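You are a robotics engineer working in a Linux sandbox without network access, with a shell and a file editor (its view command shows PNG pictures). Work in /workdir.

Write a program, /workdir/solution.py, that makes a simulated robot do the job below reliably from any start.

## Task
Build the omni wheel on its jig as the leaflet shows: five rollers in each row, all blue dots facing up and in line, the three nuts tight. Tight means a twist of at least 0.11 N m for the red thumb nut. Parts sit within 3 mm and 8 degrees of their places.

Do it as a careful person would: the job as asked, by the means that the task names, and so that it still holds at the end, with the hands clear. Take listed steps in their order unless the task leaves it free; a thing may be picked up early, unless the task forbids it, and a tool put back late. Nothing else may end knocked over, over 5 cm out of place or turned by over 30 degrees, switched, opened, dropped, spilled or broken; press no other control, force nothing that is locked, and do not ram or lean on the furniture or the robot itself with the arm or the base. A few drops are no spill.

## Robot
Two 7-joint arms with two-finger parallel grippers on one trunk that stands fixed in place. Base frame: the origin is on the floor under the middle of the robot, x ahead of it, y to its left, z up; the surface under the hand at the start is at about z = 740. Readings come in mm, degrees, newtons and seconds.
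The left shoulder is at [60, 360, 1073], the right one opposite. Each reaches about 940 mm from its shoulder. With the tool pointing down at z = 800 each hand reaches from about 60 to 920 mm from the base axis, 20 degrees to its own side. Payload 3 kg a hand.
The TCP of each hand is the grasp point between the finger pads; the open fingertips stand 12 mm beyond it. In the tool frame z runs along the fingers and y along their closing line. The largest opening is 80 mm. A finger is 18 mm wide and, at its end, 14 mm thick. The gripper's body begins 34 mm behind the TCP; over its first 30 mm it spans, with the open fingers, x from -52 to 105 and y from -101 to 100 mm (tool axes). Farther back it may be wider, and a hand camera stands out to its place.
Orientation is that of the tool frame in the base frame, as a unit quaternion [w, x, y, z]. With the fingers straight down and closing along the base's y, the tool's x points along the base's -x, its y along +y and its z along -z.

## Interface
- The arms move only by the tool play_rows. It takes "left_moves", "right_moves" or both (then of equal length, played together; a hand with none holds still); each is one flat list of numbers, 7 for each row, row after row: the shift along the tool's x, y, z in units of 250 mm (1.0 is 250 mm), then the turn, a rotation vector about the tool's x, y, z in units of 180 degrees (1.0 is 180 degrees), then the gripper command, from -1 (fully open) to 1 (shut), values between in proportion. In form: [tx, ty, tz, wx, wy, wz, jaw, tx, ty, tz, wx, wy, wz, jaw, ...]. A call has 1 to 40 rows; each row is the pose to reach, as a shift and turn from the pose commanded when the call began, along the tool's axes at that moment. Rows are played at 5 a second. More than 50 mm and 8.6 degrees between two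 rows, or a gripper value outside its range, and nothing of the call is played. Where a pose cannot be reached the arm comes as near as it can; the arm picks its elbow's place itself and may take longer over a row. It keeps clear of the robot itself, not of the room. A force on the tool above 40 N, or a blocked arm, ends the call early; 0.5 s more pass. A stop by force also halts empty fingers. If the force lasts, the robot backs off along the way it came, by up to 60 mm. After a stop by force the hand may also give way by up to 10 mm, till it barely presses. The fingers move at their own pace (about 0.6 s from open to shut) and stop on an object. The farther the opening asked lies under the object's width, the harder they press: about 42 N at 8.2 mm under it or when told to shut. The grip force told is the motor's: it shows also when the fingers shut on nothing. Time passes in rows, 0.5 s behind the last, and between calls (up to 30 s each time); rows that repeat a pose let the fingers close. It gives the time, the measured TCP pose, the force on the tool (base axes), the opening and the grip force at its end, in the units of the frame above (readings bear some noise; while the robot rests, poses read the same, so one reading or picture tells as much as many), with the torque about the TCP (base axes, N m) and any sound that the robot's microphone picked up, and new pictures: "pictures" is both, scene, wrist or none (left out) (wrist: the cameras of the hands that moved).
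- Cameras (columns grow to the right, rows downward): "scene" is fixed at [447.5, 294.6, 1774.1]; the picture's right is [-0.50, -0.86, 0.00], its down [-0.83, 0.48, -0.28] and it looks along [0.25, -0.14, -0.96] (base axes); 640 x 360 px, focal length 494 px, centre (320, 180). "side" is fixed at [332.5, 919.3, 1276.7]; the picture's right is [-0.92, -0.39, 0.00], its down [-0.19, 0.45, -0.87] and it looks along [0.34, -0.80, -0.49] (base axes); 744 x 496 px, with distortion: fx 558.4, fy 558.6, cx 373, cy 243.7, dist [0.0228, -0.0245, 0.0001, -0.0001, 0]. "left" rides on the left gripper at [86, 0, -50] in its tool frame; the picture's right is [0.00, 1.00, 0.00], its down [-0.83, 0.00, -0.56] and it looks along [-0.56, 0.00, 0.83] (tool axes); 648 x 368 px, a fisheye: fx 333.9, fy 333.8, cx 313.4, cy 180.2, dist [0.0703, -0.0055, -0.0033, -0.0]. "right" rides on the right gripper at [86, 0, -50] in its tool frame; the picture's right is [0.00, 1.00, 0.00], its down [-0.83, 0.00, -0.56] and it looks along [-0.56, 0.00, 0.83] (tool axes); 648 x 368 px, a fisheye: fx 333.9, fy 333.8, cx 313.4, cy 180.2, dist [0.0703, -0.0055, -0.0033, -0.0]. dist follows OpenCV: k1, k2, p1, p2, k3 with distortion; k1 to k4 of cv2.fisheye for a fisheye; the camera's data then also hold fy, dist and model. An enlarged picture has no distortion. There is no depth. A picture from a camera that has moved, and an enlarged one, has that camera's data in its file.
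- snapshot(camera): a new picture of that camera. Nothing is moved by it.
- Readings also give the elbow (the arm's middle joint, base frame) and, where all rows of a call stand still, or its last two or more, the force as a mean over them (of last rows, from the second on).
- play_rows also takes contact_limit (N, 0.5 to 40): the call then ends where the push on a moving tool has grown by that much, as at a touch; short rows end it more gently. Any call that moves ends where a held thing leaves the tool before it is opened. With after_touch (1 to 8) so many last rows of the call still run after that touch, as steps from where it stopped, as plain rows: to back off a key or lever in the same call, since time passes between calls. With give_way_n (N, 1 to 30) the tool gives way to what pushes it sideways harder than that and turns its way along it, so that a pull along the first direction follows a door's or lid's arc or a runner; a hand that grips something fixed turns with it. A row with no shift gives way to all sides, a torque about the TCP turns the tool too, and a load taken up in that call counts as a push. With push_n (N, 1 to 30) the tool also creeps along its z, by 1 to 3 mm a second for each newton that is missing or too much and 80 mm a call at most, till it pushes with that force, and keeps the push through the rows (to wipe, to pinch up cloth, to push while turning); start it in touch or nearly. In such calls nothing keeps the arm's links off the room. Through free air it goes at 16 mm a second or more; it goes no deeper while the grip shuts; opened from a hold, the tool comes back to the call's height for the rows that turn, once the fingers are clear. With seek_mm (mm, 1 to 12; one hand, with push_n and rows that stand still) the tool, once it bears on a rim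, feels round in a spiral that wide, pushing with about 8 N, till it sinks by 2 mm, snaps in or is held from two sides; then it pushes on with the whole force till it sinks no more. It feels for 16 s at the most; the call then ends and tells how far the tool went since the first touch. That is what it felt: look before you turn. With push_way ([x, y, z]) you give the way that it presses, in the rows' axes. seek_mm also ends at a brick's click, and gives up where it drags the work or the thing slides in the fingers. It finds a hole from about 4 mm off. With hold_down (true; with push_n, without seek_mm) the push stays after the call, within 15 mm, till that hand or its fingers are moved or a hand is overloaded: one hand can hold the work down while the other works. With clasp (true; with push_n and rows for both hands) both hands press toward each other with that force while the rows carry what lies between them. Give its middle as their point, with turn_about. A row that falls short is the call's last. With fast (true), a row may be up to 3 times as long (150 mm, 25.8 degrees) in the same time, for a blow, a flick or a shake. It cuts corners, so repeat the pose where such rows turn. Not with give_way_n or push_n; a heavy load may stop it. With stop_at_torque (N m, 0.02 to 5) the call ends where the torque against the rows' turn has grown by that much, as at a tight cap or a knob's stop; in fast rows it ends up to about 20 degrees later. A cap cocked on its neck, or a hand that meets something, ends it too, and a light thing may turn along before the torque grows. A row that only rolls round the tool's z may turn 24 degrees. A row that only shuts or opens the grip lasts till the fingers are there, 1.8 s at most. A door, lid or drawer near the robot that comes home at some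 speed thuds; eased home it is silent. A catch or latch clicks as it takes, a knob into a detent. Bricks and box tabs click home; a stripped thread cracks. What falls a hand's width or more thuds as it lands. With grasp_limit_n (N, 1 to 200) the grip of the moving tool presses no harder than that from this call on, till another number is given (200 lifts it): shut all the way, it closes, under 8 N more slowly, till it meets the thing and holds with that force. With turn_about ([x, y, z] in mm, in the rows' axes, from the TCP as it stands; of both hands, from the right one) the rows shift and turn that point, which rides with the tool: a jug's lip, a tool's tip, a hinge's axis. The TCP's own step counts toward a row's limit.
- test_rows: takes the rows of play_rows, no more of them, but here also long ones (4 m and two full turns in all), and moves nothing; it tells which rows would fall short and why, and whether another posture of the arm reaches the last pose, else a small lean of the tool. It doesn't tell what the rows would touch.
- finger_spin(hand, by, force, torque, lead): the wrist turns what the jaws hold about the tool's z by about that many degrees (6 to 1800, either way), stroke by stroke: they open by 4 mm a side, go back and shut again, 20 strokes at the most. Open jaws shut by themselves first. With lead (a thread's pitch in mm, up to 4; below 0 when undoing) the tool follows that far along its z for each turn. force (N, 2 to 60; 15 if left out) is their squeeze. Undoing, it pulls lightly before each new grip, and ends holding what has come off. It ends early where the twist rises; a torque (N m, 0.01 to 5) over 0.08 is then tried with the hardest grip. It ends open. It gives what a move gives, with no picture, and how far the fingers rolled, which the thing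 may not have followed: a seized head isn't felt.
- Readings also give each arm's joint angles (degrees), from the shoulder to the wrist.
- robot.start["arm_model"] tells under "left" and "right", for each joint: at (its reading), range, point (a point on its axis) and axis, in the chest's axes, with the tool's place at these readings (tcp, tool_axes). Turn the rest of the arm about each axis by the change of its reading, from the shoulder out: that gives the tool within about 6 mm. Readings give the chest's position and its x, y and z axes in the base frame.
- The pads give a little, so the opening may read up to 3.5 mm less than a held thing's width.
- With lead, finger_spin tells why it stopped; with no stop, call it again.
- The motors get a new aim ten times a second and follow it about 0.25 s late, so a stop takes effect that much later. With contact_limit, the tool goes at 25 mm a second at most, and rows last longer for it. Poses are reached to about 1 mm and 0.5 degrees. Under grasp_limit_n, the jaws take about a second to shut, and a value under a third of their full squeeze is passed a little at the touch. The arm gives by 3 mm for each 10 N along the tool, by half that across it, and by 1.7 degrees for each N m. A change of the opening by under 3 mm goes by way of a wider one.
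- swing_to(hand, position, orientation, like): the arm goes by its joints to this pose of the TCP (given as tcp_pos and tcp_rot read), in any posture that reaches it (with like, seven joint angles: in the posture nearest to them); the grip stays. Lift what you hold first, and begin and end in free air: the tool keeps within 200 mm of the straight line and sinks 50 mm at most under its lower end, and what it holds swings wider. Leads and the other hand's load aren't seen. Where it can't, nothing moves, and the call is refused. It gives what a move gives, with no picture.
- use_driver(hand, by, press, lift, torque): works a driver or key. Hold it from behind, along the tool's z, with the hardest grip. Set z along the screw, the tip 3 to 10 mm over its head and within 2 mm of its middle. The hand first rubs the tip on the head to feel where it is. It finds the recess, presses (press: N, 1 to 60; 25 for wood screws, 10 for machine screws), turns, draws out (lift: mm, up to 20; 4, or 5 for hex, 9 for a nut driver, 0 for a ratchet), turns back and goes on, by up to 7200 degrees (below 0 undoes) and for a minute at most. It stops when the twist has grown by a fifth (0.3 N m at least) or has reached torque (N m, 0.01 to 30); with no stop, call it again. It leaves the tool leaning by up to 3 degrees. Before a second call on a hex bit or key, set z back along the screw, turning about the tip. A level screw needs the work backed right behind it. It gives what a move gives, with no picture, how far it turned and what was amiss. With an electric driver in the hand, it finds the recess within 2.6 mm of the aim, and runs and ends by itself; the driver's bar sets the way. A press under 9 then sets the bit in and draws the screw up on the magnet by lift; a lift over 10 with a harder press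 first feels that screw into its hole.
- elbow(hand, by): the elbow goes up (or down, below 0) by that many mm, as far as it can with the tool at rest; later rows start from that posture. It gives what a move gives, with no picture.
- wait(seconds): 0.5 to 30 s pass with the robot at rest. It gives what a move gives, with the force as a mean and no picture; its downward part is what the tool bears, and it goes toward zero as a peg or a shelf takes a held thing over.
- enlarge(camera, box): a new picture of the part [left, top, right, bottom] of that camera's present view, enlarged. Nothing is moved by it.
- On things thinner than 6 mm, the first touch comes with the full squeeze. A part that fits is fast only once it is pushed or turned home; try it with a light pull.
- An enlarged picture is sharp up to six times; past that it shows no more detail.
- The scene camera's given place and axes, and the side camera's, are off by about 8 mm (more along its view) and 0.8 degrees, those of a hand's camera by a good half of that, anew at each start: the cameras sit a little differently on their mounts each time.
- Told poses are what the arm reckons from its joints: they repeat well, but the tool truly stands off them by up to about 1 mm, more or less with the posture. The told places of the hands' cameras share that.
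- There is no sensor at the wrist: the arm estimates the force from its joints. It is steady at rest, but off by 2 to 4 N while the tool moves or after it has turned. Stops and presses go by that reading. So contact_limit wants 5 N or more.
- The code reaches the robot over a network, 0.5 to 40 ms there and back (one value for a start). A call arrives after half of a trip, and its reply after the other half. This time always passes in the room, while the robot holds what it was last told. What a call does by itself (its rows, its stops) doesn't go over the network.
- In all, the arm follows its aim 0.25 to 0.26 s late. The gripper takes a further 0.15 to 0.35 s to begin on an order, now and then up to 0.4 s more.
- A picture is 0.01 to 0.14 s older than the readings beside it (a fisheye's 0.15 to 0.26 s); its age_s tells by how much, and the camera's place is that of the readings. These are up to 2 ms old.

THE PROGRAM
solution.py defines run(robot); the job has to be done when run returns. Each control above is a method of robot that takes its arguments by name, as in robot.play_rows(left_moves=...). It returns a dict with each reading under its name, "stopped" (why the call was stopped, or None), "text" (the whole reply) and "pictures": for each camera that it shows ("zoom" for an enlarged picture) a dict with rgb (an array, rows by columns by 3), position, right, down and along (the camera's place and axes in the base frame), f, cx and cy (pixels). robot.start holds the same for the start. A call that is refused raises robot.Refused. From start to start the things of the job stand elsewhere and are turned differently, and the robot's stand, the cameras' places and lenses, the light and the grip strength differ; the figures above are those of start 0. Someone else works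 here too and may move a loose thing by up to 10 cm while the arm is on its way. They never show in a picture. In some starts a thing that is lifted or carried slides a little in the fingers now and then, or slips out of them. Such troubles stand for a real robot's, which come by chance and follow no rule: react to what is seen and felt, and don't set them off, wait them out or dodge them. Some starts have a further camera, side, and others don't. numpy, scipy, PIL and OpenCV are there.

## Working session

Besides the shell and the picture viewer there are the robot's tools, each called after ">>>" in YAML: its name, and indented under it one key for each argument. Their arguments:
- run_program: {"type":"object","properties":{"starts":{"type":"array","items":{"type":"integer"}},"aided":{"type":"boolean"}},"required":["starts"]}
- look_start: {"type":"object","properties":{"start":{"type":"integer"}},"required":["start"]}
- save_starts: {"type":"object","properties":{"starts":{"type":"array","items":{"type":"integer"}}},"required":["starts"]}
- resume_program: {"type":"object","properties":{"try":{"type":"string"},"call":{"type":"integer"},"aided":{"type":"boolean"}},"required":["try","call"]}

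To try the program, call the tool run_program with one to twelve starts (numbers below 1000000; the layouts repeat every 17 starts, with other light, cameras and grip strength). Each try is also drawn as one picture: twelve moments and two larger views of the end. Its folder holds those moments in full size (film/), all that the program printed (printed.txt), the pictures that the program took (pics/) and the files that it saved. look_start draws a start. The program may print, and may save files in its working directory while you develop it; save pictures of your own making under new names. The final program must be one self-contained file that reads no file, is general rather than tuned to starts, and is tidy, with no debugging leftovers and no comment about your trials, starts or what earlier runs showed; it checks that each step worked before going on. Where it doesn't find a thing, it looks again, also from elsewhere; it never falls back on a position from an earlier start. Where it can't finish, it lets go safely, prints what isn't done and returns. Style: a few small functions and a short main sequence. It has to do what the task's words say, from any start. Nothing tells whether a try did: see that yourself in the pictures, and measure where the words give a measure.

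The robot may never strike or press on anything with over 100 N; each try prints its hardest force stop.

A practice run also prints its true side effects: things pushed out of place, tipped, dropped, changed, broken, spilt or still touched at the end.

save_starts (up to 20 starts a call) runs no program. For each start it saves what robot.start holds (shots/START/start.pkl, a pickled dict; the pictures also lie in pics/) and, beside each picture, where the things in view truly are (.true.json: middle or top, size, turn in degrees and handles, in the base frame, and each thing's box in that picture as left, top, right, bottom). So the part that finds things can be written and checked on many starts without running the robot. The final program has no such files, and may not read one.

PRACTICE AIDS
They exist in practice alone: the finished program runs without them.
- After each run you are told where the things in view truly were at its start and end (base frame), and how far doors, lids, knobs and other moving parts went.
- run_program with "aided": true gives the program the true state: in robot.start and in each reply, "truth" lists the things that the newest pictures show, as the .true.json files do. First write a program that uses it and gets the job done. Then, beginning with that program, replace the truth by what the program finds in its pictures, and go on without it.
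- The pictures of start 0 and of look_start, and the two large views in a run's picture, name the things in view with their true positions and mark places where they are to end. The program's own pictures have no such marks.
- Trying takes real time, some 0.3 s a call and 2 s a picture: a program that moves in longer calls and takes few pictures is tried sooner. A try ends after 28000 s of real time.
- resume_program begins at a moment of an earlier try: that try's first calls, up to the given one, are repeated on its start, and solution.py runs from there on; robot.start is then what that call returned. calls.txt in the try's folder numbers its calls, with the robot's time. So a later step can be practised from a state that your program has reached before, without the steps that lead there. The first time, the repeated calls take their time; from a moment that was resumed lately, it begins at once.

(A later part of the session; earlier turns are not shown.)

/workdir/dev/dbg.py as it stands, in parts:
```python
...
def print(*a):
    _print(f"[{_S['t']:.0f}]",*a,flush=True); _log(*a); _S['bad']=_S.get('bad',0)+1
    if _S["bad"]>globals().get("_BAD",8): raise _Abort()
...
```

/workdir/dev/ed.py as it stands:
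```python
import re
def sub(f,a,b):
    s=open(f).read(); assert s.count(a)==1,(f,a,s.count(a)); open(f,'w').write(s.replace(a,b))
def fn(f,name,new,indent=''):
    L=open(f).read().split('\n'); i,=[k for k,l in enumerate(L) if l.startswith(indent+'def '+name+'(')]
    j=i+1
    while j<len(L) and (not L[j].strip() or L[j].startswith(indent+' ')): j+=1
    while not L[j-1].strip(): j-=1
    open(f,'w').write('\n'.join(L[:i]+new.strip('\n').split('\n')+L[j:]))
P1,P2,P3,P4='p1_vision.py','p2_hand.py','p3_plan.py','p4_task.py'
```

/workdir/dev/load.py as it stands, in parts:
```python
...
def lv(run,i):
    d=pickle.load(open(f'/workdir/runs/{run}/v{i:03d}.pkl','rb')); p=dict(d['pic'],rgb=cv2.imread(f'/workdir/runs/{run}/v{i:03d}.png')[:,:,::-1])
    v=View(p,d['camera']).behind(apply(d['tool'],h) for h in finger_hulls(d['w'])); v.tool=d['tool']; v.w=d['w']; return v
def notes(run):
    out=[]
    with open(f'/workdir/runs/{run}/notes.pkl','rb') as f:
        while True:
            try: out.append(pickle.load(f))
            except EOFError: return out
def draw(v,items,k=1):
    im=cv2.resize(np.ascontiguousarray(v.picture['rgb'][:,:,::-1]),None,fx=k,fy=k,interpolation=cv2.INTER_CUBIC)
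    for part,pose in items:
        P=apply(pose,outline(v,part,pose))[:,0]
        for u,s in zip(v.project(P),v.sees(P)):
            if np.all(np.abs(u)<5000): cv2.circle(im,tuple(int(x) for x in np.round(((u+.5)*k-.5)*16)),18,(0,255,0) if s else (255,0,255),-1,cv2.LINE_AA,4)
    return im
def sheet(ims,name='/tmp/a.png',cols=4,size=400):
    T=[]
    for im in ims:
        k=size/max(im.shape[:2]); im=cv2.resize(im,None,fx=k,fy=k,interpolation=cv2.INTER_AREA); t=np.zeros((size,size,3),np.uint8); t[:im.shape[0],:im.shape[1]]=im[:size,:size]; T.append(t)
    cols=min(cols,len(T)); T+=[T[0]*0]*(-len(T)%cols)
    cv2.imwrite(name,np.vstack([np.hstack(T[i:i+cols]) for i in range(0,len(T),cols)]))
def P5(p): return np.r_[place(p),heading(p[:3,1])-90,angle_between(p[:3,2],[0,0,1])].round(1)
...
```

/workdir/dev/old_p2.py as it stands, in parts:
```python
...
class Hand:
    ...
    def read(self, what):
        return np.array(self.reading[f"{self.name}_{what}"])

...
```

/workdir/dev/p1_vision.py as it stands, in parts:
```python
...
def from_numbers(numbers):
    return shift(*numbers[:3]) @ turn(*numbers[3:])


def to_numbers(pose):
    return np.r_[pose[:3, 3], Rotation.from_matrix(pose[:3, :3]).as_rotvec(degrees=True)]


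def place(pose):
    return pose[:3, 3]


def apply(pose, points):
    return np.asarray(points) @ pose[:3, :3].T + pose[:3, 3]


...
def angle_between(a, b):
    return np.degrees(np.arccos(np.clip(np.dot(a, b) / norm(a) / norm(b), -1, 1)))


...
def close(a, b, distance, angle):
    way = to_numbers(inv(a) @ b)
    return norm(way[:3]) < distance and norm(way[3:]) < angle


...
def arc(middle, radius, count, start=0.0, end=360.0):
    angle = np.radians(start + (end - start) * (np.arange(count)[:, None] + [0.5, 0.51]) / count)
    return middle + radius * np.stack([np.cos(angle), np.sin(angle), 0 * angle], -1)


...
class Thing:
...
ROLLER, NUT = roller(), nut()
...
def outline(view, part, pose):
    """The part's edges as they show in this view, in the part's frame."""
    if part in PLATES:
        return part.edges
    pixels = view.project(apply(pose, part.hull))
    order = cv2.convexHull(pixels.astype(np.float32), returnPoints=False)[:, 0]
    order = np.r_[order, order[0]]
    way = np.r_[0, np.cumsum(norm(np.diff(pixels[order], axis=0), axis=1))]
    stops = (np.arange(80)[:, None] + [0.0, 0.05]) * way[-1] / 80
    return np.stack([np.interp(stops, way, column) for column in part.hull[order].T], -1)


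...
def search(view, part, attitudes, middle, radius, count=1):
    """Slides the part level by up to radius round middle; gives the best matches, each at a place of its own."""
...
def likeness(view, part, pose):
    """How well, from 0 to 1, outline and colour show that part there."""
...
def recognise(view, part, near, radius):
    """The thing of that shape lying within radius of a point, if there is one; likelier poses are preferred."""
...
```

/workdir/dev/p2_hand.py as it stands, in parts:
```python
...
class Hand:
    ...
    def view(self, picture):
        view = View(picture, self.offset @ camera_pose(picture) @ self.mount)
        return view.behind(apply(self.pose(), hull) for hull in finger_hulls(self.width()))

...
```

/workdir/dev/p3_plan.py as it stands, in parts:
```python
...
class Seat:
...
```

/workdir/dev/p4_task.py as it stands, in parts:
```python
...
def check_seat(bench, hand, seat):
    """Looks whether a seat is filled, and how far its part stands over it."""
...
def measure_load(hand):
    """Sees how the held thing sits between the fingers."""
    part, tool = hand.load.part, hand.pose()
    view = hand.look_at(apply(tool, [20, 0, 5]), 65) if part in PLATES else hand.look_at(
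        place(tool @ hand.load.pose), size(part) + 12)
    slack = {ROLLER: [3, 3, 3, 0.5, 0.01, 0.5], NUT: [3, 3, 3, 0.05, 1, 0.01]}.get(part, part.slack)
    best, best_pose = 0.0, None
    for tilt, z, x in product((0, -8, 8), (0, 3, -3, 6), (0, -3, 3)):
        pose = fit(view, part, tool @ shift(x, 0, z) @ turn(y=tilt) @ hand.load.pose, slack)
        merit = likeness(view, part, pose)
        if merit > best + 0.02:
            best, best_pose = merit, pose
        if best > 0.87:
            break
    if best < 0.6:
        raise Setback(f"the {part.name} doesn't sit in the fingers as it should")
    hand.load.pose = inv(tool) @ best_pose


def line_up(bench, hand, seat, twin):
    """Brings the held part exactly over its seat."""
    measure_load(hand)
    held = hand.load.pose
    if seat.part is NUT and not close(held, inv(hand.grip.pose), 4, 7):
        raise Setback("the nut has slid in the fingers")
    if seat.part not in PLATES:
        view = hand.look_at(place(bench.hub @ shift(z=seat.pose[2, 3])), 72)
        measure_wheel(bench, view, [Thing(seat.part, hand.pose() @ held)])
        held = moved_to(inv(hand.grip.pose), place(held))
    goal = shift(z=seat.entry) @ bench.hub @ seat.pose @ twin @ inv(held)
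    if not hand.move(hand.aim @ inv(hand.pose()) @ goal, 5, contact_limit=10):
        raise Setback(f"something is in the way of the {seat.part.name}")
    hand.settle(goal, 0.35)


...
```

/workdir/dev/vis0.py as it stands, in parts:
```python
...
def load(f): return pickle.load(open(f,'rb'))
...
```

View /tmp/a.png

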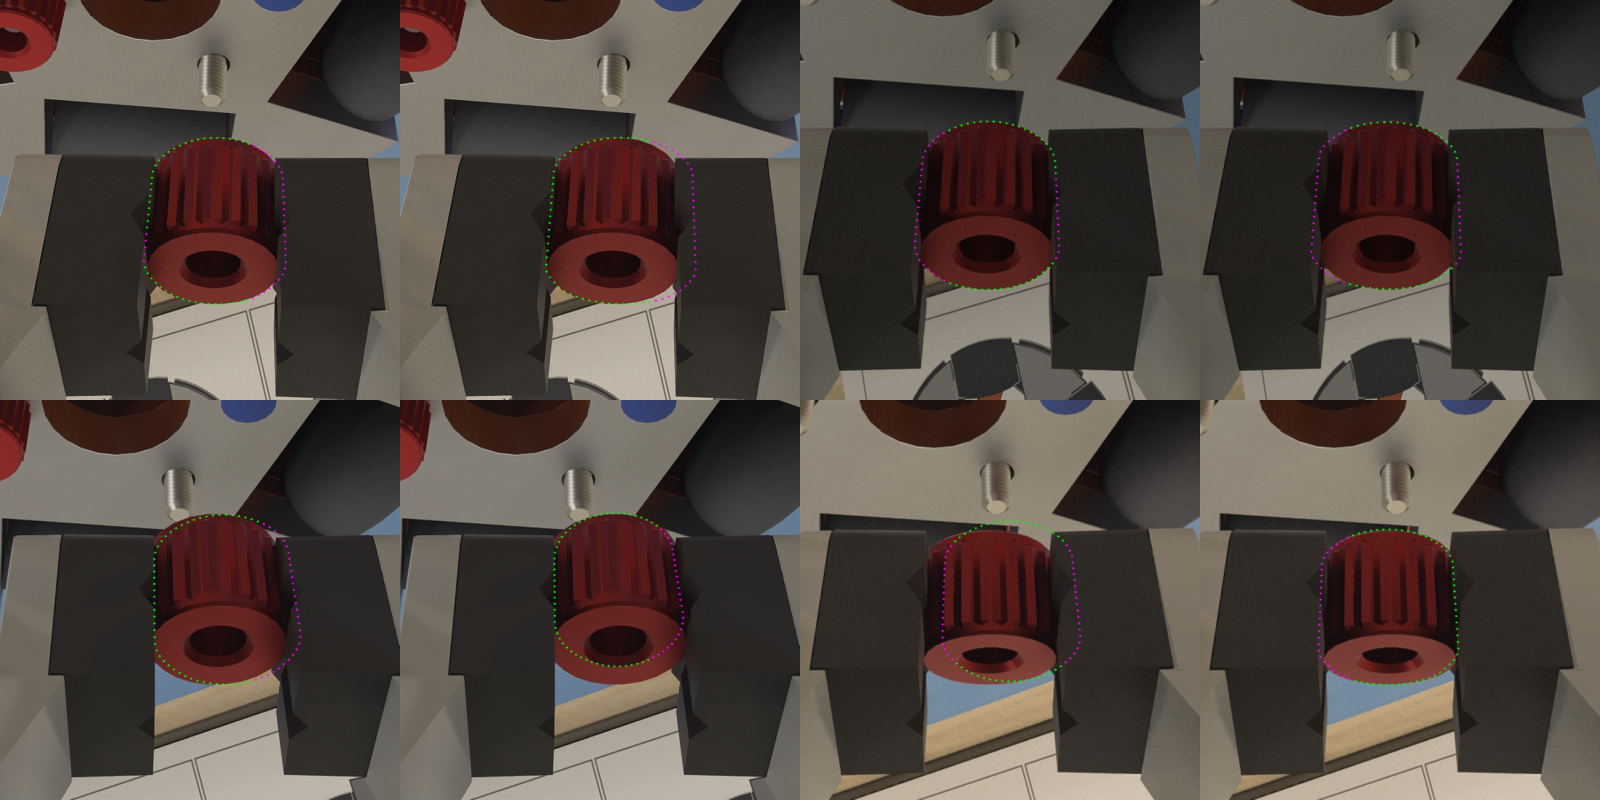

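View /workdir/runs/032_start40/film/11_1073s.png

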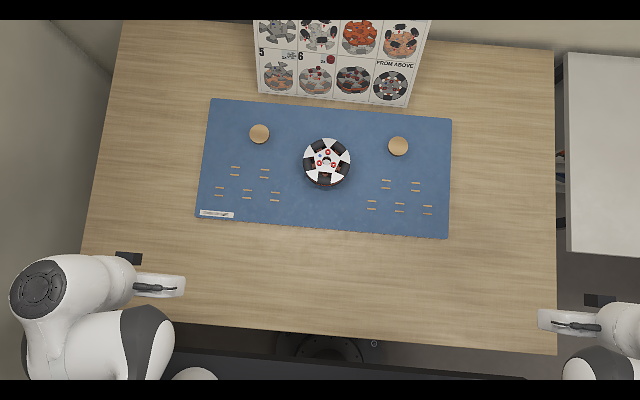

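```bash
cd /workdir/runs/032_start40; cat > /tmp/t.py <<'E'
import cv2,numpy as np,glob
F=sorted(glob.glob('film/*.png'))
a=cv2.imread(F[6],0).astype(np.float32); b=cv2.imread(F[11],0).astype(np.float32)
for n,(x0,y0,x1,y1) in dict(post=(243,118,276,150),pegsR=(395,175,440,220),cornerL=(200,90,235,115),leaflet=(262,25,410,95),tablecorner=(545,340,575,365),tablecorner2=(540,40,580,80)).items():
    w=np.eye(2,3,dtype=np.float32); w[:,2]=x0,y0
    try: cc,w=cv2.findTransformECC(a[y0:y1,x0:x1],b,w,cv2.MOTION_TRANSLATION); print(n,round(cc,3),(w[:,2]-[x0,y0]).round(2))
    except Exception: print(n,'-')
E
python3 /tmp/t.py; cd /workdir/dev; nproc; cat > t_nut.py <<'E'
exec(open('/workdir/dev/load.py').read())
import re,os
def loads(name='nut'):
    out=[]
    for run in sorted(os.listdir('/workdir/runs')):
        if int(run[:3])<24 or not os.path.exists(f'/workdir/runs/{run}/log.txt'): continue
        cur=None
        for l in open(f'/workdir/runs/{run}/log.txt'):
            if 'PICKED' in l: cur=l
            m=re.search(r'load v(\d+) \S+ (.*)',l)
            if m and 'PICKED '+name in cur: out.append((run,int(m[1]),'left' if 'left' in cur else 'right',m[2]))
    return out
class H:
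    def __init__(s,v,part): s.v=v; s.grip=part.grips[0]; s.load=Thing(part,inv(s.grip.pose))
    def pose(s): return s.v.tool
    def look_at(s,*a): return s.v
if __name__=='__main__':
  ims=[]
  for run,i,h,old in loads():
    v=lv(run,i); hand=H(v,NUT); t=time.time()
    try: measure_load(hand)
    except Setback as e: print(e)
    print(run,i,h,'%.2f'%likeness(v,NUT,v.tool@hand.load.pose),to_numbers(hand.grip.pose@hand.load.pose)[[0,1,2,4]],'%.1fs'%(time.time()-t),'| old',old)
    ims.append(draw(v,[(NUT,v.tool@hand.load.pose)])[100:-100,100:-100])
  sheet(ims[::3],size=260,cols=6)
E
cat > /tmp/e.py <<'E'
from ed import *
sub(P1,'''    return np.stack([np.interp(stops, way, column) for column in part.hull[order].T], -1)
''','''    silhouette = np.stack([np.interp(stops, way, column) for column in part.hull[order].T], -1)
    if part is ROLLER:
        return silhouette
    near_face = np.copysign(5.6, apply(inv(pose), place(view.camera))[2])
    return np.vstack([silhouette, arc([0, 0, near_face], 6.65, 40)])
''')
E
cp p1_vision.py /tmp/p1_old.py; PYTHONPATH=. python3 /tmp/e.py; python3 t_nut.py
```

```text
post 0.986 [-0.69 -0.64]
pegsR 0.887 [-0.5  -0.38]
cornerL 0.995 [-0.91 -0.58]
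leaflet 0.989 [-0.01 -0.05]
tablecorner 0.994 [-0.24 -0.42]
tablecorner2 0.983 [-0.07  0.24]
2
024_start25 123 left 0.88 [ 3.26 -1.98 -0.69  0.16] 0.0s | old [ 3.14 -2.14 -0.62  0.    0.4   0.  ]
024_start25 125 left 0.85 [ 6.46 -2.04 -1.52 -6.62] 1.5s | old [ 4.08 -2.23 -0.04  0.    0.2   0.  ]
024_start25 132 left 0.93 [-0.99 -0.58 -0.19 -0.67] 0.0s | old [-1.29 -0.59  0.02  0.    0.38  0.  ]
024_start25 134 left 0.93 [-0.74 -0.58 -1.85 -0.68] 0.0s | old [-1.02 -0.59 -1.66  0.    0.21  0.  ]
024_start25 141 left 0.93 [ 1.36 -0.94 -0.13  0.44] 0.0s | old [ 1.31 -0.98 -0.09  0.    0.57  0.  ]
024_start25 143 left 0.91 [ 0.21 -1.14  1.03 -5.7 ] 0.9s | old [ 0.94 -1.08  0.32 -0.    0.07  0.  ]
024_start26 112 right 0.95 [ 0.16 -0.66 -0.09 -0.26] 0.0s | old [ 0.07 -0.69 -0.01 -0.    0.17 -0.  ]
024_start26 114 right 0.95 [ 0.1  -0.27 -0.18 -0.89] 0.0s | old [-0.06 -0.29 -0.05 -0.   -0.07 -0.  ]
024_start26 121 right 0.99 [-0.44 -0.23 -0.33 -0.31] 0.0s | old [-0.51 -0.24 -0.27  0.   -0.05 -0.  ]
024_start26 123 right 0.98 [-0.39 -0.38 -0.76 -0.86] 0.0s | old [-0.52 -0.4  -0.66  0.   -0.21 -0.  ]
024_start26 131 right 0.93 [-0.5  -0.39  0.38 -0.26] 0.0s | old [-0.51 -0.4   0.4   0.   -0.05 -0.  ]
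024_start26 133 right 0.92 [-0.44 -0.55  0.74 -1.08] 0.0s | old [-0.57 -0.56  0.85  0.   -0.38 -0.  ]
024_start27 121 left 0.97 [ 1.05 -1.09 -1.45  0.16] 0.1s | old [ 1.12 -1.14 -1.48 -0.    0.14 -0.  ]
024_start27 123 left 0.98 [ 1.02 -1.01 -1.43 -0.8 ] 0.0s | old [ 0.89 -1.07 -1.33 -0.   -0.18 -0.  ]
024_start27 130 right 0.96 [ 1.16  0.35 -0.57  0.  ] 0.0s | old [ 1.11  0.36 -0.53 -0.    0.24  0.  ]
024_start27 132 right 0.95 [ 1.13  0.09 -0.62 -0.89] 0.0s | old [ 0.92  0.09 -0.46 -0.    0.08  0.  ]
024_start27 139 left 0.95 [ 0.   -0.62 -0.54 -0.28] 0.0s | old [-0.11 -0.62 -0.46  0.    0.11 -0.  ]
024_start27 141 left 0.97 [ 0.25 -0.51 -0.37 -0.61] 0.0s | old [ 0.02 -0.53 -0.2   0.    0.25 -0.  ]
024_start34 115 left 0.95 [ 1.06 -1.21 -0.26 -0.13] 0.0s | old [ 0.98 -1.29 -0.18  0.    0.14 -0.  ]
024_start34 117 left 0.92 [ 1.01 -1.43 -0.43 -0.82] 0.0s | old [ 0.85 -1.56 -0.3   0.   -0.06 -0.  ]
024_start34 124 left 0.95 [-1.94 -1.19 -0.16 -0.26] 0.1s | old [-2.02 -1.25 -0.09 -0.    0.04 -0.  ]
024_start34 126 left 0.89 [-2.32 -1.31 -0.36 -0.69] 0.0s | old [-2.44 -1.4  -0.25  0.   -0.04 -0.  ]
024_start34 135 right 0.93 [ 1.33  0.64 -0.53 -0.2 ] 0.0s | old [ 1.08  0.67 -0.36 -0.    0.51  0.  ]
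024_start34 137 right 0.95 [ 1.3   0.31 -0.22 -0.79] 0.0s | old [ 0.88  0.32  0.06 -0.    0.51  0.  ]
027_start2 179 left 0.88 [ 4.34 -1.77 -1.52 11.74] 1.1s | old [ 4.85 -2.13 -2.02 -0.    8.9   0.  ]
027_start2 187 left 0.97 [ 0.1  -1.69  0.01 -0.02] 0.0s | old [ 0.11 -1.84  0.01 -0.   -0.16 -0.  ]
027_start2 189 left 0.97 [ 0.15 -1.82  0.06 -0.93] 0.0s | old [ 0.01 -2.06  0.19 -0.   -0.36 -0.  ]
027_start2 207 left 0.96 [-0.98 -0.39 -0.2  -0.64] 0.0s | old [-1.15 -0.4  -0.06  0.    0.04 -0.  ]
027_start2 209 left 0.96 [-0.72 -0.63 -0.62 -0.81] 0.0s | old [-0.89 -0.67 -0.48  0.   -0.09 -0.  ]
027_start2 216 right 0.97 [ 1.69  0.41 -0.66 -0.26] 0.0s | old [ 1.59  0.44 -0.58 -0.    0.15  0.  ]
027_start2 218 right 0.94 [ 1.93  0.25 -1.24 -0.7 ] 0.0s | old [ 1.7   0.26 -1.07 -0.    0.15  0.  ]
032_start29 118 left 1.00 [ 1.64 -0.57 -0.25 -0.11] 0.0s | old [ 1.57 -0.61 -0.18  0.    0.25 -0.  ]
032_start29 120 left 1.00 [ 1.46 -0.6  -0.08 -0.71] 0.0s | old [ 1.32 -0.68  0.05  0.    0.09 -0.  ]
032_start29 127 right 0.96 [-0.57 -0.28  0.1   0.1 ] 0.0s | old [-0.58 -0.29  0.11  0.    0.22  0.  ]
032_start29 129 right 0.95 [-0.89 -0.15  0.23 -0.77] 0.0s | old [-1.11 -0.15  0.39  0.    0.13  0.  ]
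032_start29 136 right 0.90 [-0.32 -0.53  0.33  0.09] 0.0s | old [-0.33 -0.54  0.34  0.    0.2   0.  ]
032_start29 138 right 0.95 [-0.28 -0.37 -0.13 -0.92] 0.0s | old [-0.44 -0.36  0.   -0.   -0.14  0.  ]
032_start30 108 left 0.91 [ 1.34 -1.55 -0.13 -0.43] 0.0s | old [-2.16 -1.6   2.26 -0.    7.3   0.  ]
032_start30 116 right 0.94 [ 1.47 -0.7  -1.42 -0.8 ] 0.0s | old [ 1.19 -0.71 -1.22  0.    0.18  0.  ]
032_start30 118 right 0.91 [ 1.22 -0.92 -1.36 -1.11] 0.0s | old [ 0.91 -0.95 -1.12  0.    0.12  0.  ]
032_start30 125 right 0.97 [-0.05 -0.73 -0.65 -0.05] 0.0s | old [-0.13 -0.75 -0.58  0.    0.26  0.  ]
032_start30 127 right 0.95 [ 0.02 -0.99 -0.77 -0.94] 0.0s | old [-0.27 -1.03 -0.55  0.    0.09  0.  ]
032_start30 136 right 0.95 [ 0.01 -0.75 -0.86 -0.17] 0.0s | old [-0.03 -0.79 -0.83 -0.   -0.1   0.  ]
032_start30 138 right 0.89 [ 0.07 -0.72 -0.91 -0.78] 0.0s | old [-0.05 -0.73 -0.81 -0.   -0.21  0.  ]
032_start31 113 right 0.94 [ 1.88  0.01 -0.62 -0.16] 0.0s | old [ 1.79  0.   -0.55  0.    0.22 -0.  ]
032_start31 115 right 0.97 [ 2.   -0.07 -0.97 -0.88] 0.0s | old [ 1.81 -0.05 -0.82  0.    0.09 -0.  ]
032_start31 122 left 0.97 [ 1.09 -0.15 -0.82 -0.39] 0.0s | old [ 1.03 -0.15 -0.74  0.    0.45 -0.  ]
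032_start31 124 left 0.99 [ 1.21 -0.14 -1.09 -0.82] 0.0s | old [ 0.83 -0.15 -0.83  0.    0.33  0.  ]
032_start31 131 right 0.92 [ 1.42  0.36 -0.11  0.05] 0.0s | old [ 1.44  0.39 -0.12 -0.    0.11  0.  ]
032_start31 133 right 0.86 [ 1.92  0.19 -0.79 -0.66] 1.3s | old [ 1.78  0.23 -0.67 -0.    0.05  0.  ]
032_start32 110 right 0.94 [ 0.78 -0.55 -1.04 -0.41] 0.0s | old [ 0.67 -0.57 -0.95  0.    0.14 -0.  ]
032_start32 112 right 0.94 [ 0.73 -0.49 -0.76 -0.64] 0.0s | old [ 0.59 -0.51 -0.65  0.    0.05 -0.  ]
032_start32 119 left 0.79 [-1.39  1.73 -0.3  -0.1 ] 1.5s | old [ 7.78  2.83 -8.16  0.    0.18  0.  ]
032_start32 127 right 0.98 [ 1.71 -0.35 -1.2   0.06] 0.0s | old [ 1.69 -0.37 -1.18 -0.    0.15 -0.  ]
032_start32 129 right 0.95 [ 1.27 -0.25 -1.51 -0.82] 0.0s | old [ 1.11 -0.27 -1.38  0.    0.   -0.  ]
032_start32 138 right 0.91 [ 1.53 -0.12 -1.19  0.14] 0.0s | old [ 1.57 -0.14 -1.21  0.    0.11 -0.  ]
032_start32 140 right 0.84 [ 1.34 -0.15 -1.43 -0.99] 1.4s | old [ 1.28 -0.17 -1.38  0.   -0.34 -0.  ]
032_start33 110 right 0.95 [-0.59 -0.44 -1.51 -0.33] 0.0s | old [-0.71 -0.45 -1.42 -0.    0.12  0.  ]
032_start33 112 right 0.95 [ 0.25 -0.19 -1.49 -0.59] 0.0s | old [ 0.02 -0.2  -1.32 -0.    0.17  0.  ]
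032_start33 119 left 0.93 [ 1.39  0.5  -0.59  0.06] 0.0s | old [ 1.41  0.51 -0.6   0.    0.09  0.  ]
032_start33 121 left 1.00 [ 2.08  0.5  -0.67 -1.  ] 0.0s | old [ 1.86  0.54 -0.5   0.   -0.08  0.  ]
032_start33 128 right 0.92 [-0.34 -0.89 -0.09 -0.34] 0.0s | old [-0.54 -0.95  0.05  0.    0.03  0.  ]
032_start33 130 right 0.95 [-0.23 -0.95 -0.48 -0.71] 0.0s | old [-0.4  -0.98 -0.36  0.   -0.17  0.  ]
032_start38 121 right 0.94 [-0.2  -0.82 -0.47 -0.24] 0.0s | old [-0.25 -0.84 -0.43  0.    0.06 -0.  ]
032_start38 123 right 0.95 [-0.08 -0.68 -0.41 -0.97] 0.0s | old [-0.26 -0.72 -0.26  0.   -0.05 -0.  ]
032_start38 130 right 0.96 [ 0.68 -0.26  0.41 -0.24] 0.0s | old [ 0.61 -0.28  0.46 -0.    0.05  0.  ]
032_start38 132 right 0.97 [ 0.87 -0.44 -0.24 -0.66] 0.0s | old [ 0.7  -0.46 -0.1  -0.    0.11  0.  ]
032_start38 139 left 0.92 [ 2.46  1.38 -1.19  0.24] 0.0s | old [ 2.35  1.44 -1.12  0.    0.44  0.  ]
032_start38 141 left 0.91 [ 2.46  1.67 -0.92 -0.62] 0.0s | old [ 2.18  1.78 -0.72  0.    0.22  0.  ]
032_start39 105 left 0.99 [-0.2  -1.06 -0.18 -0.03] 0.0s | old [-0.25 -1.13 -0.15 -0.    0.14 -0.  ]
032_start39 107 left 1.00 [-0.45 -1.03  0.39 -0.74] 0.0s | old [-0.57 -1.11  0.47 -0.   -0.14 -0.  ]
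032_start39 123 right 0.94 [2.52 0.05 0.19 0.17] 0.0s | old [2.45 0.07 0.24 0.   0.4  0.  ]
032_start39 125 right 0.91 [ 2.19 -0.05  0.38 -0.64] 0.0s | old [ 1.99 -0.05  0.54  0.    0.26  0.  ]
032_start39 132 left 0.98 [ 1.03 -0.44 -0.41  0.06] 0.0s | old [ 0.98 -0.45 -0.38  0.    0.25  0.  ]
032_start39 134 left 0.97 [ 1.04 -0.03 -0.47 -0.44] 0.0s | old [ 0.92 -0.03 -0.37  0.    0.21  0.  ]
032_start40 106 right 0.96 [ 0.74 -0.29 -0.09 -0.6 ] 0.0s | old [ 0.52 -0.31  0.07  0.    0.19  0.  ]
032_start40 108 right 0.96 [ 0.67 -0.34 -0.38 -0.88] 0.0s | old [ 0.39 -0.36 -0.17 -0.    0.23  0.  ]
032_start40 115 left 0.84 [ 1.71  1.93 -0.92 -1.01] 1.5s | old [-3.45  2.93  2.37  0.    7.74 -0.  ]
032_start40 123 left 0.88 [ 1.37  1.69 -0.76 -0.3 ] 0.0s | old [-3.41  2.85  2.34 -0.    7.79  0.  ]
032_start40 131 left 0.90 [ 2.49  1.66 -0.85 -0.86] 0.0s | old [-3.24  2.84  2.76  0.    8.05 -0.  ]
032_start40 139 left 0.88 [-3.71  3.25  3.29  8.44] 1.1s | old [ 1.68  2.81 -0.03  0.    0.2   0.  ]
032_start40 141 left 0.89 [ 2.33  1.81 -0.59 -0.83] 0.0s | old [ 2.04  2.45 -0.37  0.01  0.05  0.  ]
032_start40 148 left 0.95 [ 3.51  0.76 -0.45 -0.5 ] 0.0s | old [ 3.14  0.8  -0.21 -0.    0.53 -0.  ]
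032_start40 150 left 0.95 [ 2.88  0.85 -0.08 -0.9 ] 0.1s | old [ 2.37  0.9   0.25 -0.    0.48  0.  ]
```

View /tmp/a.png

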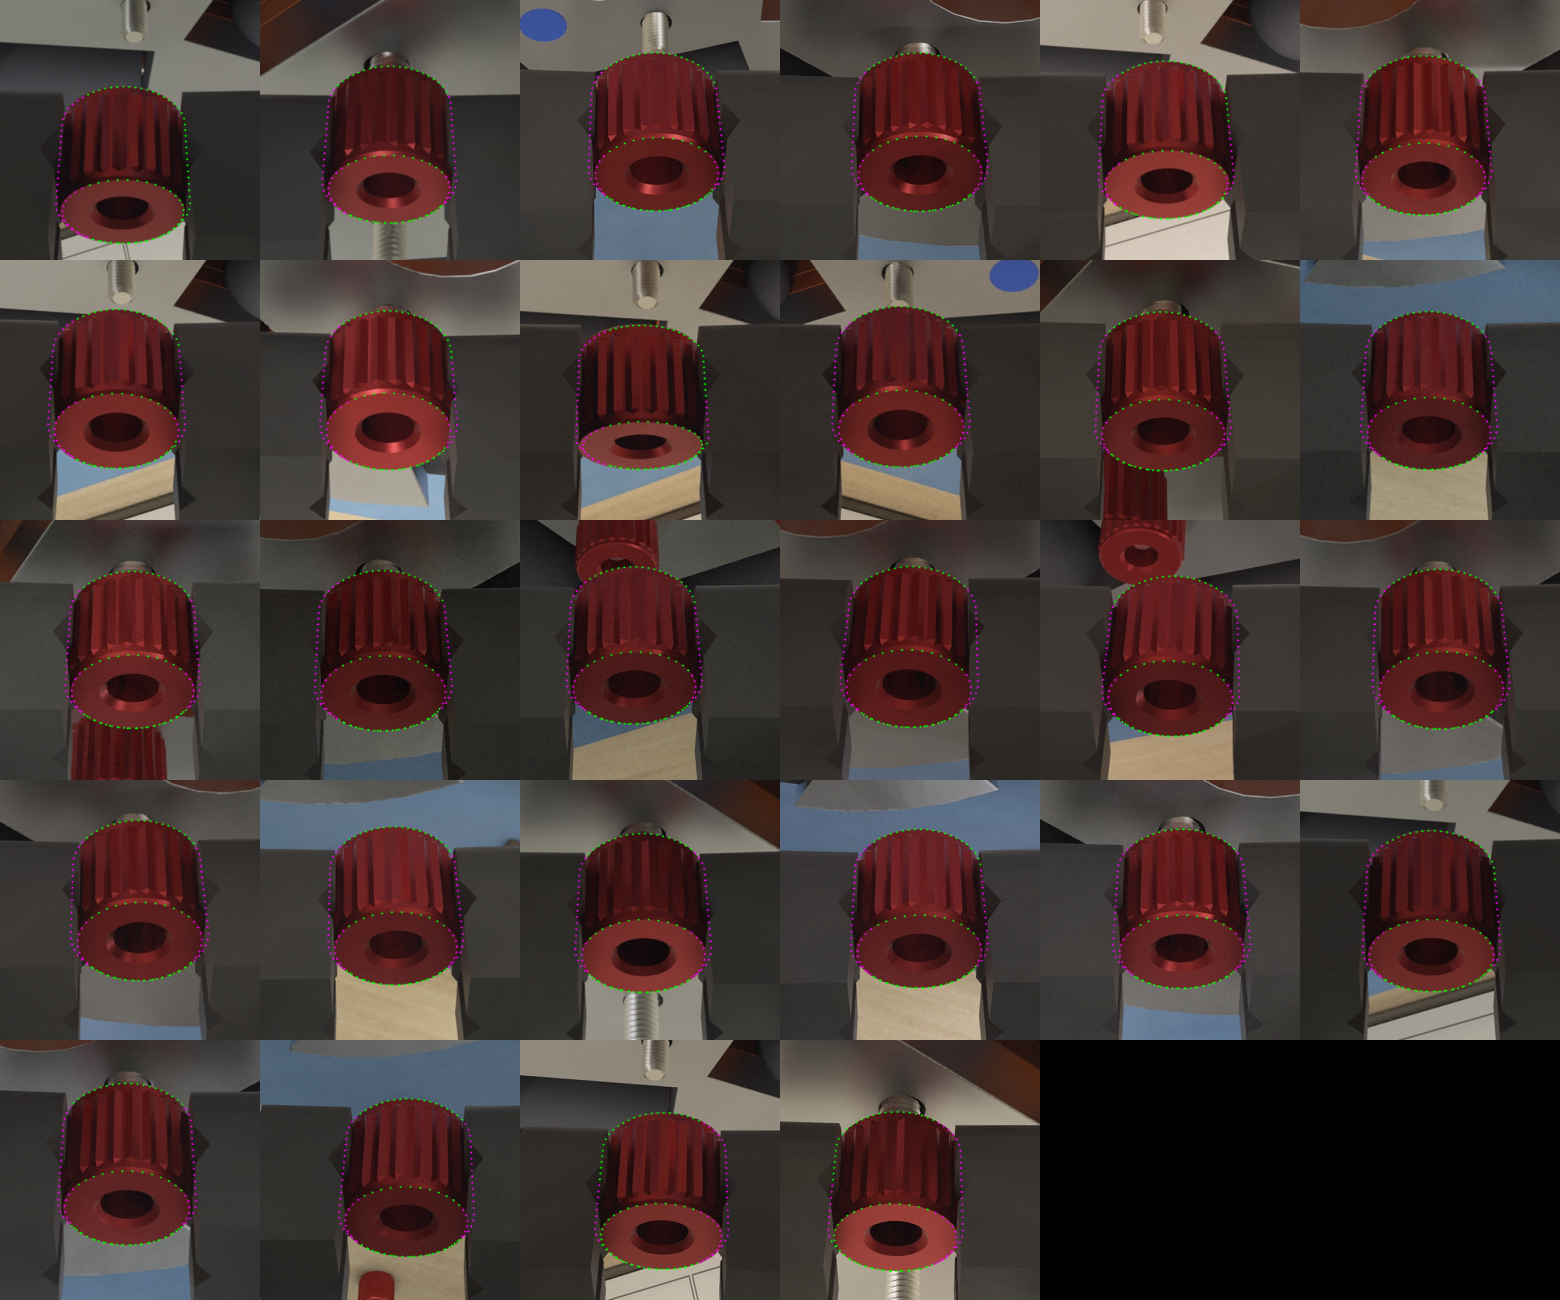

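```bash
cd /workdir/dev; cat > /tmp/e.py <<'E'
from ed import *
sub(P4,'''        merit = likeness(view, part, pose)
        if merit > best + 0.02:''','''        merit = likeness(view, part, pose) - abs(tilt) / 70
        if merit > best + 0.02:''')
sub(P4,'close(held, inv(hand.grip.pose), 4, 7)','close(held, inv(hand.grip.pose), 5.5, 6)')
sub(P1,'''    """The part's edges as they show in this view, in the part's frame."""''','''    """The part's edges as they show in this view, in the part's frame; of a nut also the rim of its near face."""''')
E
PYTHONPATH=. python3 /tmp/e.py; python3 t_nut.py | grep -v " 0.[01]s"
cat > t_nut2.py <<'E'
exec(open('/workdir/dev/load.py').read())
import re,os
R=[];S=[];ims=[]
for run in sorted(os.listdir('/workdir/runs')):
    if int(run[:3])<18 or not os.path.exists(f'/workdir/runs/{run}/notes.pkl'): continue
    log=open(f'/workdir/runs/{run}/log.txt').read()
    for n in notes(run):
        if n['part']!='nut': continue
        v=lv(run,n['id'])
        if n['kind']=='rec':
            r=recognise(v,NUT,n['near'],n['radius']); o=n['found'] and n['found'][1]
            if r is None and o is None: continue
            if r is None or o is None: print(run,n['id'],'CHANGED',r and P5(r.pose),o is not None and P5(o)); ims.append(draw(v,[(NUT,r.pose if r else o)])); continue
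            d=norm(place(r.pose)-place(o)); a=angle_between(r.pose[:3,2],o[:3,2]); a=min(a,180-a); l=likeness(v,NUT,r.pose); R.append((d,a,l))
            if d>4 or a>6 or l<.78: print(run,n['id'],round(d,1),round(a),round(l,2),P5(r.pose),P5(o),round(norm(place(v.camera)-place(o)))); ims.append(draw(v,[(NUT,r.pose)]))
        else:
            m=re.search(r'SEAT (\d+) (\w+) (\S+) v%d (\S+) \[(.*)\]'%n['id'],log)
            if not m or int(run[:3])<23: continue
            goal=n['found'][1]@inv(from_numbers(np.array(m[5].split(),float)))
            seat=Seat(NUT,goal,0,0,0); check_seat(types.SimpleNamespace(hub=np.eye(4)),types.SimpleNamespace(look_at=lambda *a:v),seat)
            if str(seat.filled)!=m[2] or seat.filled and abs(seat.height-float(m[3]))>.6: print('SEAT',run,n['id'],m[2],m[3],seat.filled,round(seat.height,1))
            if seat.filled: S.append((float(m[3]),seat.height))
R=np.array(R);S=np.array(S); print(len(R),np.percentile(R,[1,10,50,90,99],axis=0)); S=S[S[:,0]<2]; print(len(S),np.percentile(S,[0,5,50,95,100],axis=0))
sheet(ims[:30],size=260,cols=6)
E
python3 t_nut2.py
```

```text
024_start25 125 left 0.82 [ 4.66 -1.97 -0.38 -0.96] 1.7s | old [ 4.08 -2.23 -0.04  0.    0.2   0.  ]
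024_start25 143 left 0.86 [ 1.49 -0.96 -0.04 -0.82] 1.6s | old [ 0.94 -1.08  0.32 -0.    0.07  0.  ]
027_start2 179 left 0.88 [ 4.34 -1.77 -1.52 11.74] 1.6s | old [ 4.85 -2.13 -2.02 -0.    8.9   0.  ]
032_start31 133 right 0.86 [ 1.92  0.19 -0.79 -0.66] 1.5s | old [ 1.78  0.23 -0.67 -0.    0.05  0.  ]
032_start32 119 left 0.79 [-1.39  1.73 -0.3  -0.1 ] 1.6s | old [ 7.78  2.83 -8.16  0.    0.18  0.  ]
032_start32 140 right 0.84 [ 1.34 -0.15 -1.43 -0.99] 1.5s | old [ 1.28 -0.17 -1.38  0.   -0.34 -0.  ]
032_start40 115 left 0.84 [ 1.71  1.93 -0.92 -1.01] 1.6s | old [-3.45  2.93  2.37  0.    7.74 -0.  ]
032_start40 139 left 0.84 [ 2.53  2.05 -0.6  -0.57] 1.6s | old [ 1.68  2.81 -0.03  0.    0.2   0.  ]
018_start0 121 1.8 1 0.76 [494.  345.  745.2  -1.8  88.4] [493.7 344.9 746.9  -1.1  87.8] 137
018_start11 47 11.6 1 0.78 [700.8  84.7 751.9   0.    0.9] [701.9  88.  740.9   0.    1.4] 153
021_start22 24 8.9 1 0.93 [431.2 236.4 743.9  -0.    1.5] [431.6 234.7 735.2  -0.    0.5] 345
021_start22 30 CHANGED None [716.6 340.9 728.8   0.    2.1]
023_start17 43 0.5 0 0.78 [704.4 231.  753.1   0.    1.1] [704.7 231.2 752.7   0.    0.7] 145
023_start17 160 5.2 0 1.0 [454.2   4.4 742.7   0.    0. ] [454.    4.2 737.6   0.    0. ] 150
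SEAT 023_start19 116 True 3.1 True 3.9
SEAT 023_start19 124 True 4.1 True 5.1
SEAT 023_start19 132 True -1.7 True -0.4
SEAT 023_start19 133 True -1.7 True 0.3
023_start19 136 9.8 2 0.92 [594.   17.8 751.5   0.    2. ] [594.3  19.9 742.    0.    0.7] 309
023_start19 147 CHANGED None [ 638.1  -32.3  760.1 -160.1   32. ]
023_start19 150 8.7 10 0.73 [ 600.5  -11.7  753.6 -220.2   31.8] [ 596.   -11.5  761.1 -200.5   31. ] 311
023_start23 22 13.6 27 0.86 [580.3 101.1 754.3  -0.    1.1] [ 575.7  110.3  763.3 -240.5   28.5] 448
SEAT 023_start23 118 True -0.5 True 0.3
023_start24 34 20.9 1 0.72 [694.6 171.8 745.8   0.    0.9] [696.9 174.4 725.1   0.    1.4] 349
SEAT 023_start24 126 True 4.0 True 4.6
SEAT 023_start24 133 True -1.0 True -0.4
SEAT 023_start24 134 True -1.6 True 1.1
SEAT 023_start24 142 True 3.7 True 4.9
SEAT 023_start24 150 True -0.4 True 0.3
SEAT 023_start24 152 True -0.3 True 0.4
SEAT 023_start24 156 True -1.3 True 0.5
SEAT 023_start24 157 True -1.0 True -0.1
SEAT 023_start24 158 True -1.8 True 0.9
SEAT 024_start25 130 True -0.2 True 0.4
SEAT 024_start25 135 True 3.9 True 4.8
SEAT 024_start25 144 True 4.1 True 4.8
SEAT 024_start25 150 True -0.1 True 0.5
SEAT 024_start25 158 True -0.4 True 0.6
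SEAT 024_start25 159 True -0.7 True -0.1
SEAT 024_start25 160 True -1.9 True 0.7
024_start26 24 0.8 29 0.92 [511.4 111.  752.2  -0.    1.3] [ 511.7  110.8  751.5 -219.1   30. ] 332
SEAT 024_start26 115 True 3.5 True 4.1
SEAT 024_start26 124 True 3.4 True 4.1
SEAT 024_start26 128 True -0.3 True 1.0
024_start26 129 7.3 1 0.97 [511.7 111.2 751.6  -0.    2.2] [510.9 111.8 744.4  -0.    0.9] 154
SEAT 024_start26 138 True -0.3 True 0.5
SEAT 024_start26 140 True -0.4 True 0.9
SEAT 024_start26 142 True -0.5 True 0.6
SEAT 024_start26 146 True -0.4 True 0.3
SEAT 024_start26 148 True -1.2 True -0.4
SEAT 024_start26 149 True -1.3 True -0.4
SEAT 024_start26 150 True -2.0 True -0.3
SEAT 024_start27 128 True -0.4 True 0.3
SEAT 024_start27 137 True -0.8 True -0.1
SEAT 024_start27 148 True -0.5 True 0.2
SEAT 024_start27 152 True -0.5 True 0.3
SEAT 024_start27 154 True -0.3 True 0.4
SEAT 024_start27 156 True -1.2 True -0.4
SEAT 024_start27 157 True -1.9 True 0.6
SEAT 024_start27 158 True -1.8 True -0.7
024_start34 133 5.3 1 1.0 [454.4  -7.1 745.    0.    0.6] [454.5  -7.  739.8  -0.    0.2] 155
SEAT 024_start34 142 True -0.1 True 0.7
SEAT 024_start34 152 True -1.4 True -0.5
SEAT 024_start34 153 True -0.6 True 0.1
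SEAT 024_start34 154 True -2.0 True -0.3
SEAT 027_start2 198 True 0.8 True 0.1
027_start2 203 CHANGED None [627.5 -33.9 747.3   0.    0.5]
SEAT 027_start2 210 True 3.8 True 4.8
SEAT 027_start2 223 True 0.0 True 0.8
SEAT 027_start2 225 True 0.1 True 0.8
SEAT 027_start2 227 True -0.0 True 1.0
SEAT 027_start2 231 True 0.0 True 0.8
SEAT 027_start2 233 True -0.7 True 0.2
SEAT 027_start2 234 True -1.1 True 0.2
SEAT 027_start2 235 True -1.0 True 1.2
027_start5 24 4.8 1 0.93 [431.2 236.3 743.4  -0.    1.5] [431.4 235.2 738.8  -0.    0.9] 340
027_start5 30 CHANGED None [716.9 340.1 727.7   0.    2.1]
SEAT 032_start29 134 True -0.3 True 1.1
SEAT 032_start29 141 True 4.1 True 4.8
SEAT 032_start29 143 True -0.1 True 0.5
SEAT 032_start29 145 True -0.5 True 0.4
SEAT 032_start29 147 True -1.0 True -0.0
SEAT 032_start29 149 True -0.2 True 1.2
SEAT 032_start29 151 True -0.4 True 1.2
SEAT 032_start29 153 True -1.2 True 0.6
SEAT 032_start29 154 True -1.7 True 0.4
SEAT 032_start29 155 True -2.2 True 0.8
032_start30 39 4.7 1 0.91 [ 495.  -362.4  744.2    0.     0.2] [ 496.  -364.8  740.2   -0.     0.7] 386
SEAT 032_start30 123 True -0.3 True 0.3
SEAT 032_start30 132 True -1.4 True -0.2
SEAT 032_start30 143 True -0.3 True 0.6
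SEAT 032_start30 145 True -1.2 True -0.2
SEAT 032_start30 147 True -0.8 True -0.1
SEAT 032_start30 149 True -0.3 True 0.4
SEAT 032_start30 151 True -0.3 True 0.3
SEAT 032_start30 153 True -1.2 True -0.5
SEAT 032_start30 154 True -1.6 True 0.3
SEAT 032_start30 155 True -2.1 True 1.0
SEAT 032_start31 120 True -0.6 True 0.0
SEAT 032_start31 140 True -0.1 True 0.7
SEAT 032_start31 142 True 0.2 True 0.9
SEAT 032_start31 146 True -0.3 True 0.3
SEAT 032_start31 148 True 0.2 True 0.9
SEAT 032_start31 149 True -0.8 True 0.9
SEAT 032_start31 150 True -1.5 True 0.2
SEAT 032_start32 117 True -0.0 True 1.1
SEAT 032_start32 124 True -1.6 True 0.3
SEAT 032_start32 130 True 3.4 True 4.2
SEAT 032_start32 132 True 3.6 True 4.3
SEAT 032_start32 134 True -0.7 True 0.2
SEAT 032_start32 136 True -1.1 True 0.6
SEAT 032_start32 145 True -0.1 True 0.7
SEAT 032_start32 147 True -0.6 True 0.6
SEAT 032_start32 149 True -0.8 True 0.1
SEAT 032_start32 151 True 0.5 True 1.2
SEAT 032_start32 153 True -0.3 True 1.2
SEAT 032_start32 155 True -1.0 True -0.3
SEAT 032_start32 156 True -1.0 True 0.8
SEAT 032_start32 157 True -0.1 True 2.0
SEAT 032_start33 117 True -0.0 True 1.1
SEAT 032_start33 135 True -0.3 True 0.7
SEAT 032_start33 137 True -0.4 True 0.5
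SEAT 032_start33 139 True -0.2 True 1.0
SEAT 032_start33 141 True -0.1 True 0.9
SEAT 032_start33 143 True -0.2 True 0.6
SEAT 032_start33 145 True -1.4 True -0.3
SEAT 032_start33 146 True -1.4 True 1.1
SEAT 032_start38 128 True 0.2 True 1.2
SEAT 032_start38 133 True 3.1 True 3.7
SEAT 032_start38 137 True -0.6 True 0.9
SEAT 032_start38 156 True -1.2 True 0.6
SEAT 032_start38 157 True -1.8 True 0.0
032_start39 24 4.6 1 0.92 [431.3 238.  743.5  -0.    0.8] [431.5 237.  739.   -0.    0.8] 342
032_start39 30 CHANGED None [716.4 341.8 726.7   0.    2. ]
032_start39 116 4.7 1 0.9 [431.3 238.1 743.   -0.    1.1] [431.5 237.  738.3   0.    0.8] 343
032_start39 120 CHANGED None [430.8 240.1 741.2   0.    0.6]
SEAT 032_start39 130 True -0.3 True 0.8
SEAT 032_start39 135 True 3.5 True 4.2
SEAT 032_start39 147 True -1.1 True 0.0
SEAT 032_start39 149 True -1.4 True 0.4
SEAT 032_start39 150 True -1.7 True 0.3
SEAT 032_start39 151 True -1.9 True -1.0
SEAT 032_start40 109 True 3.3 True 3.9
SEAT 032_start40 113 True -0.4 True 0.2
SEAT 032_start40 120 True -1.8 True -0.2
SEAT 032_start40 128 True -1.5 True -0.6
SEAT 032_start40 136 True -1.6 True 1.4
SEAT 032_start40 157 True -0.3 True 0.4
SEAT 032_start40 165 True -0.9 True 0.6
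SEAT 032_start40 166 True -1.9 True 1.0
SEAT 032_start40 167 True -1.7 True -1.0
265 [[ 0.07  0.03  0.77]
 [ 0.5   0.14  0.83]
 [ 0.85  0.45  0.9 ]
 [ 2.61  1.08  0.95]
 [10.44  5.3   0.99]]
154 [[-2.2  -0.99]
 [-1.83 -0.42]
 [-0.4   0.26]
 [ 0.    1.15]
 [ 0.8   1.96]]
```

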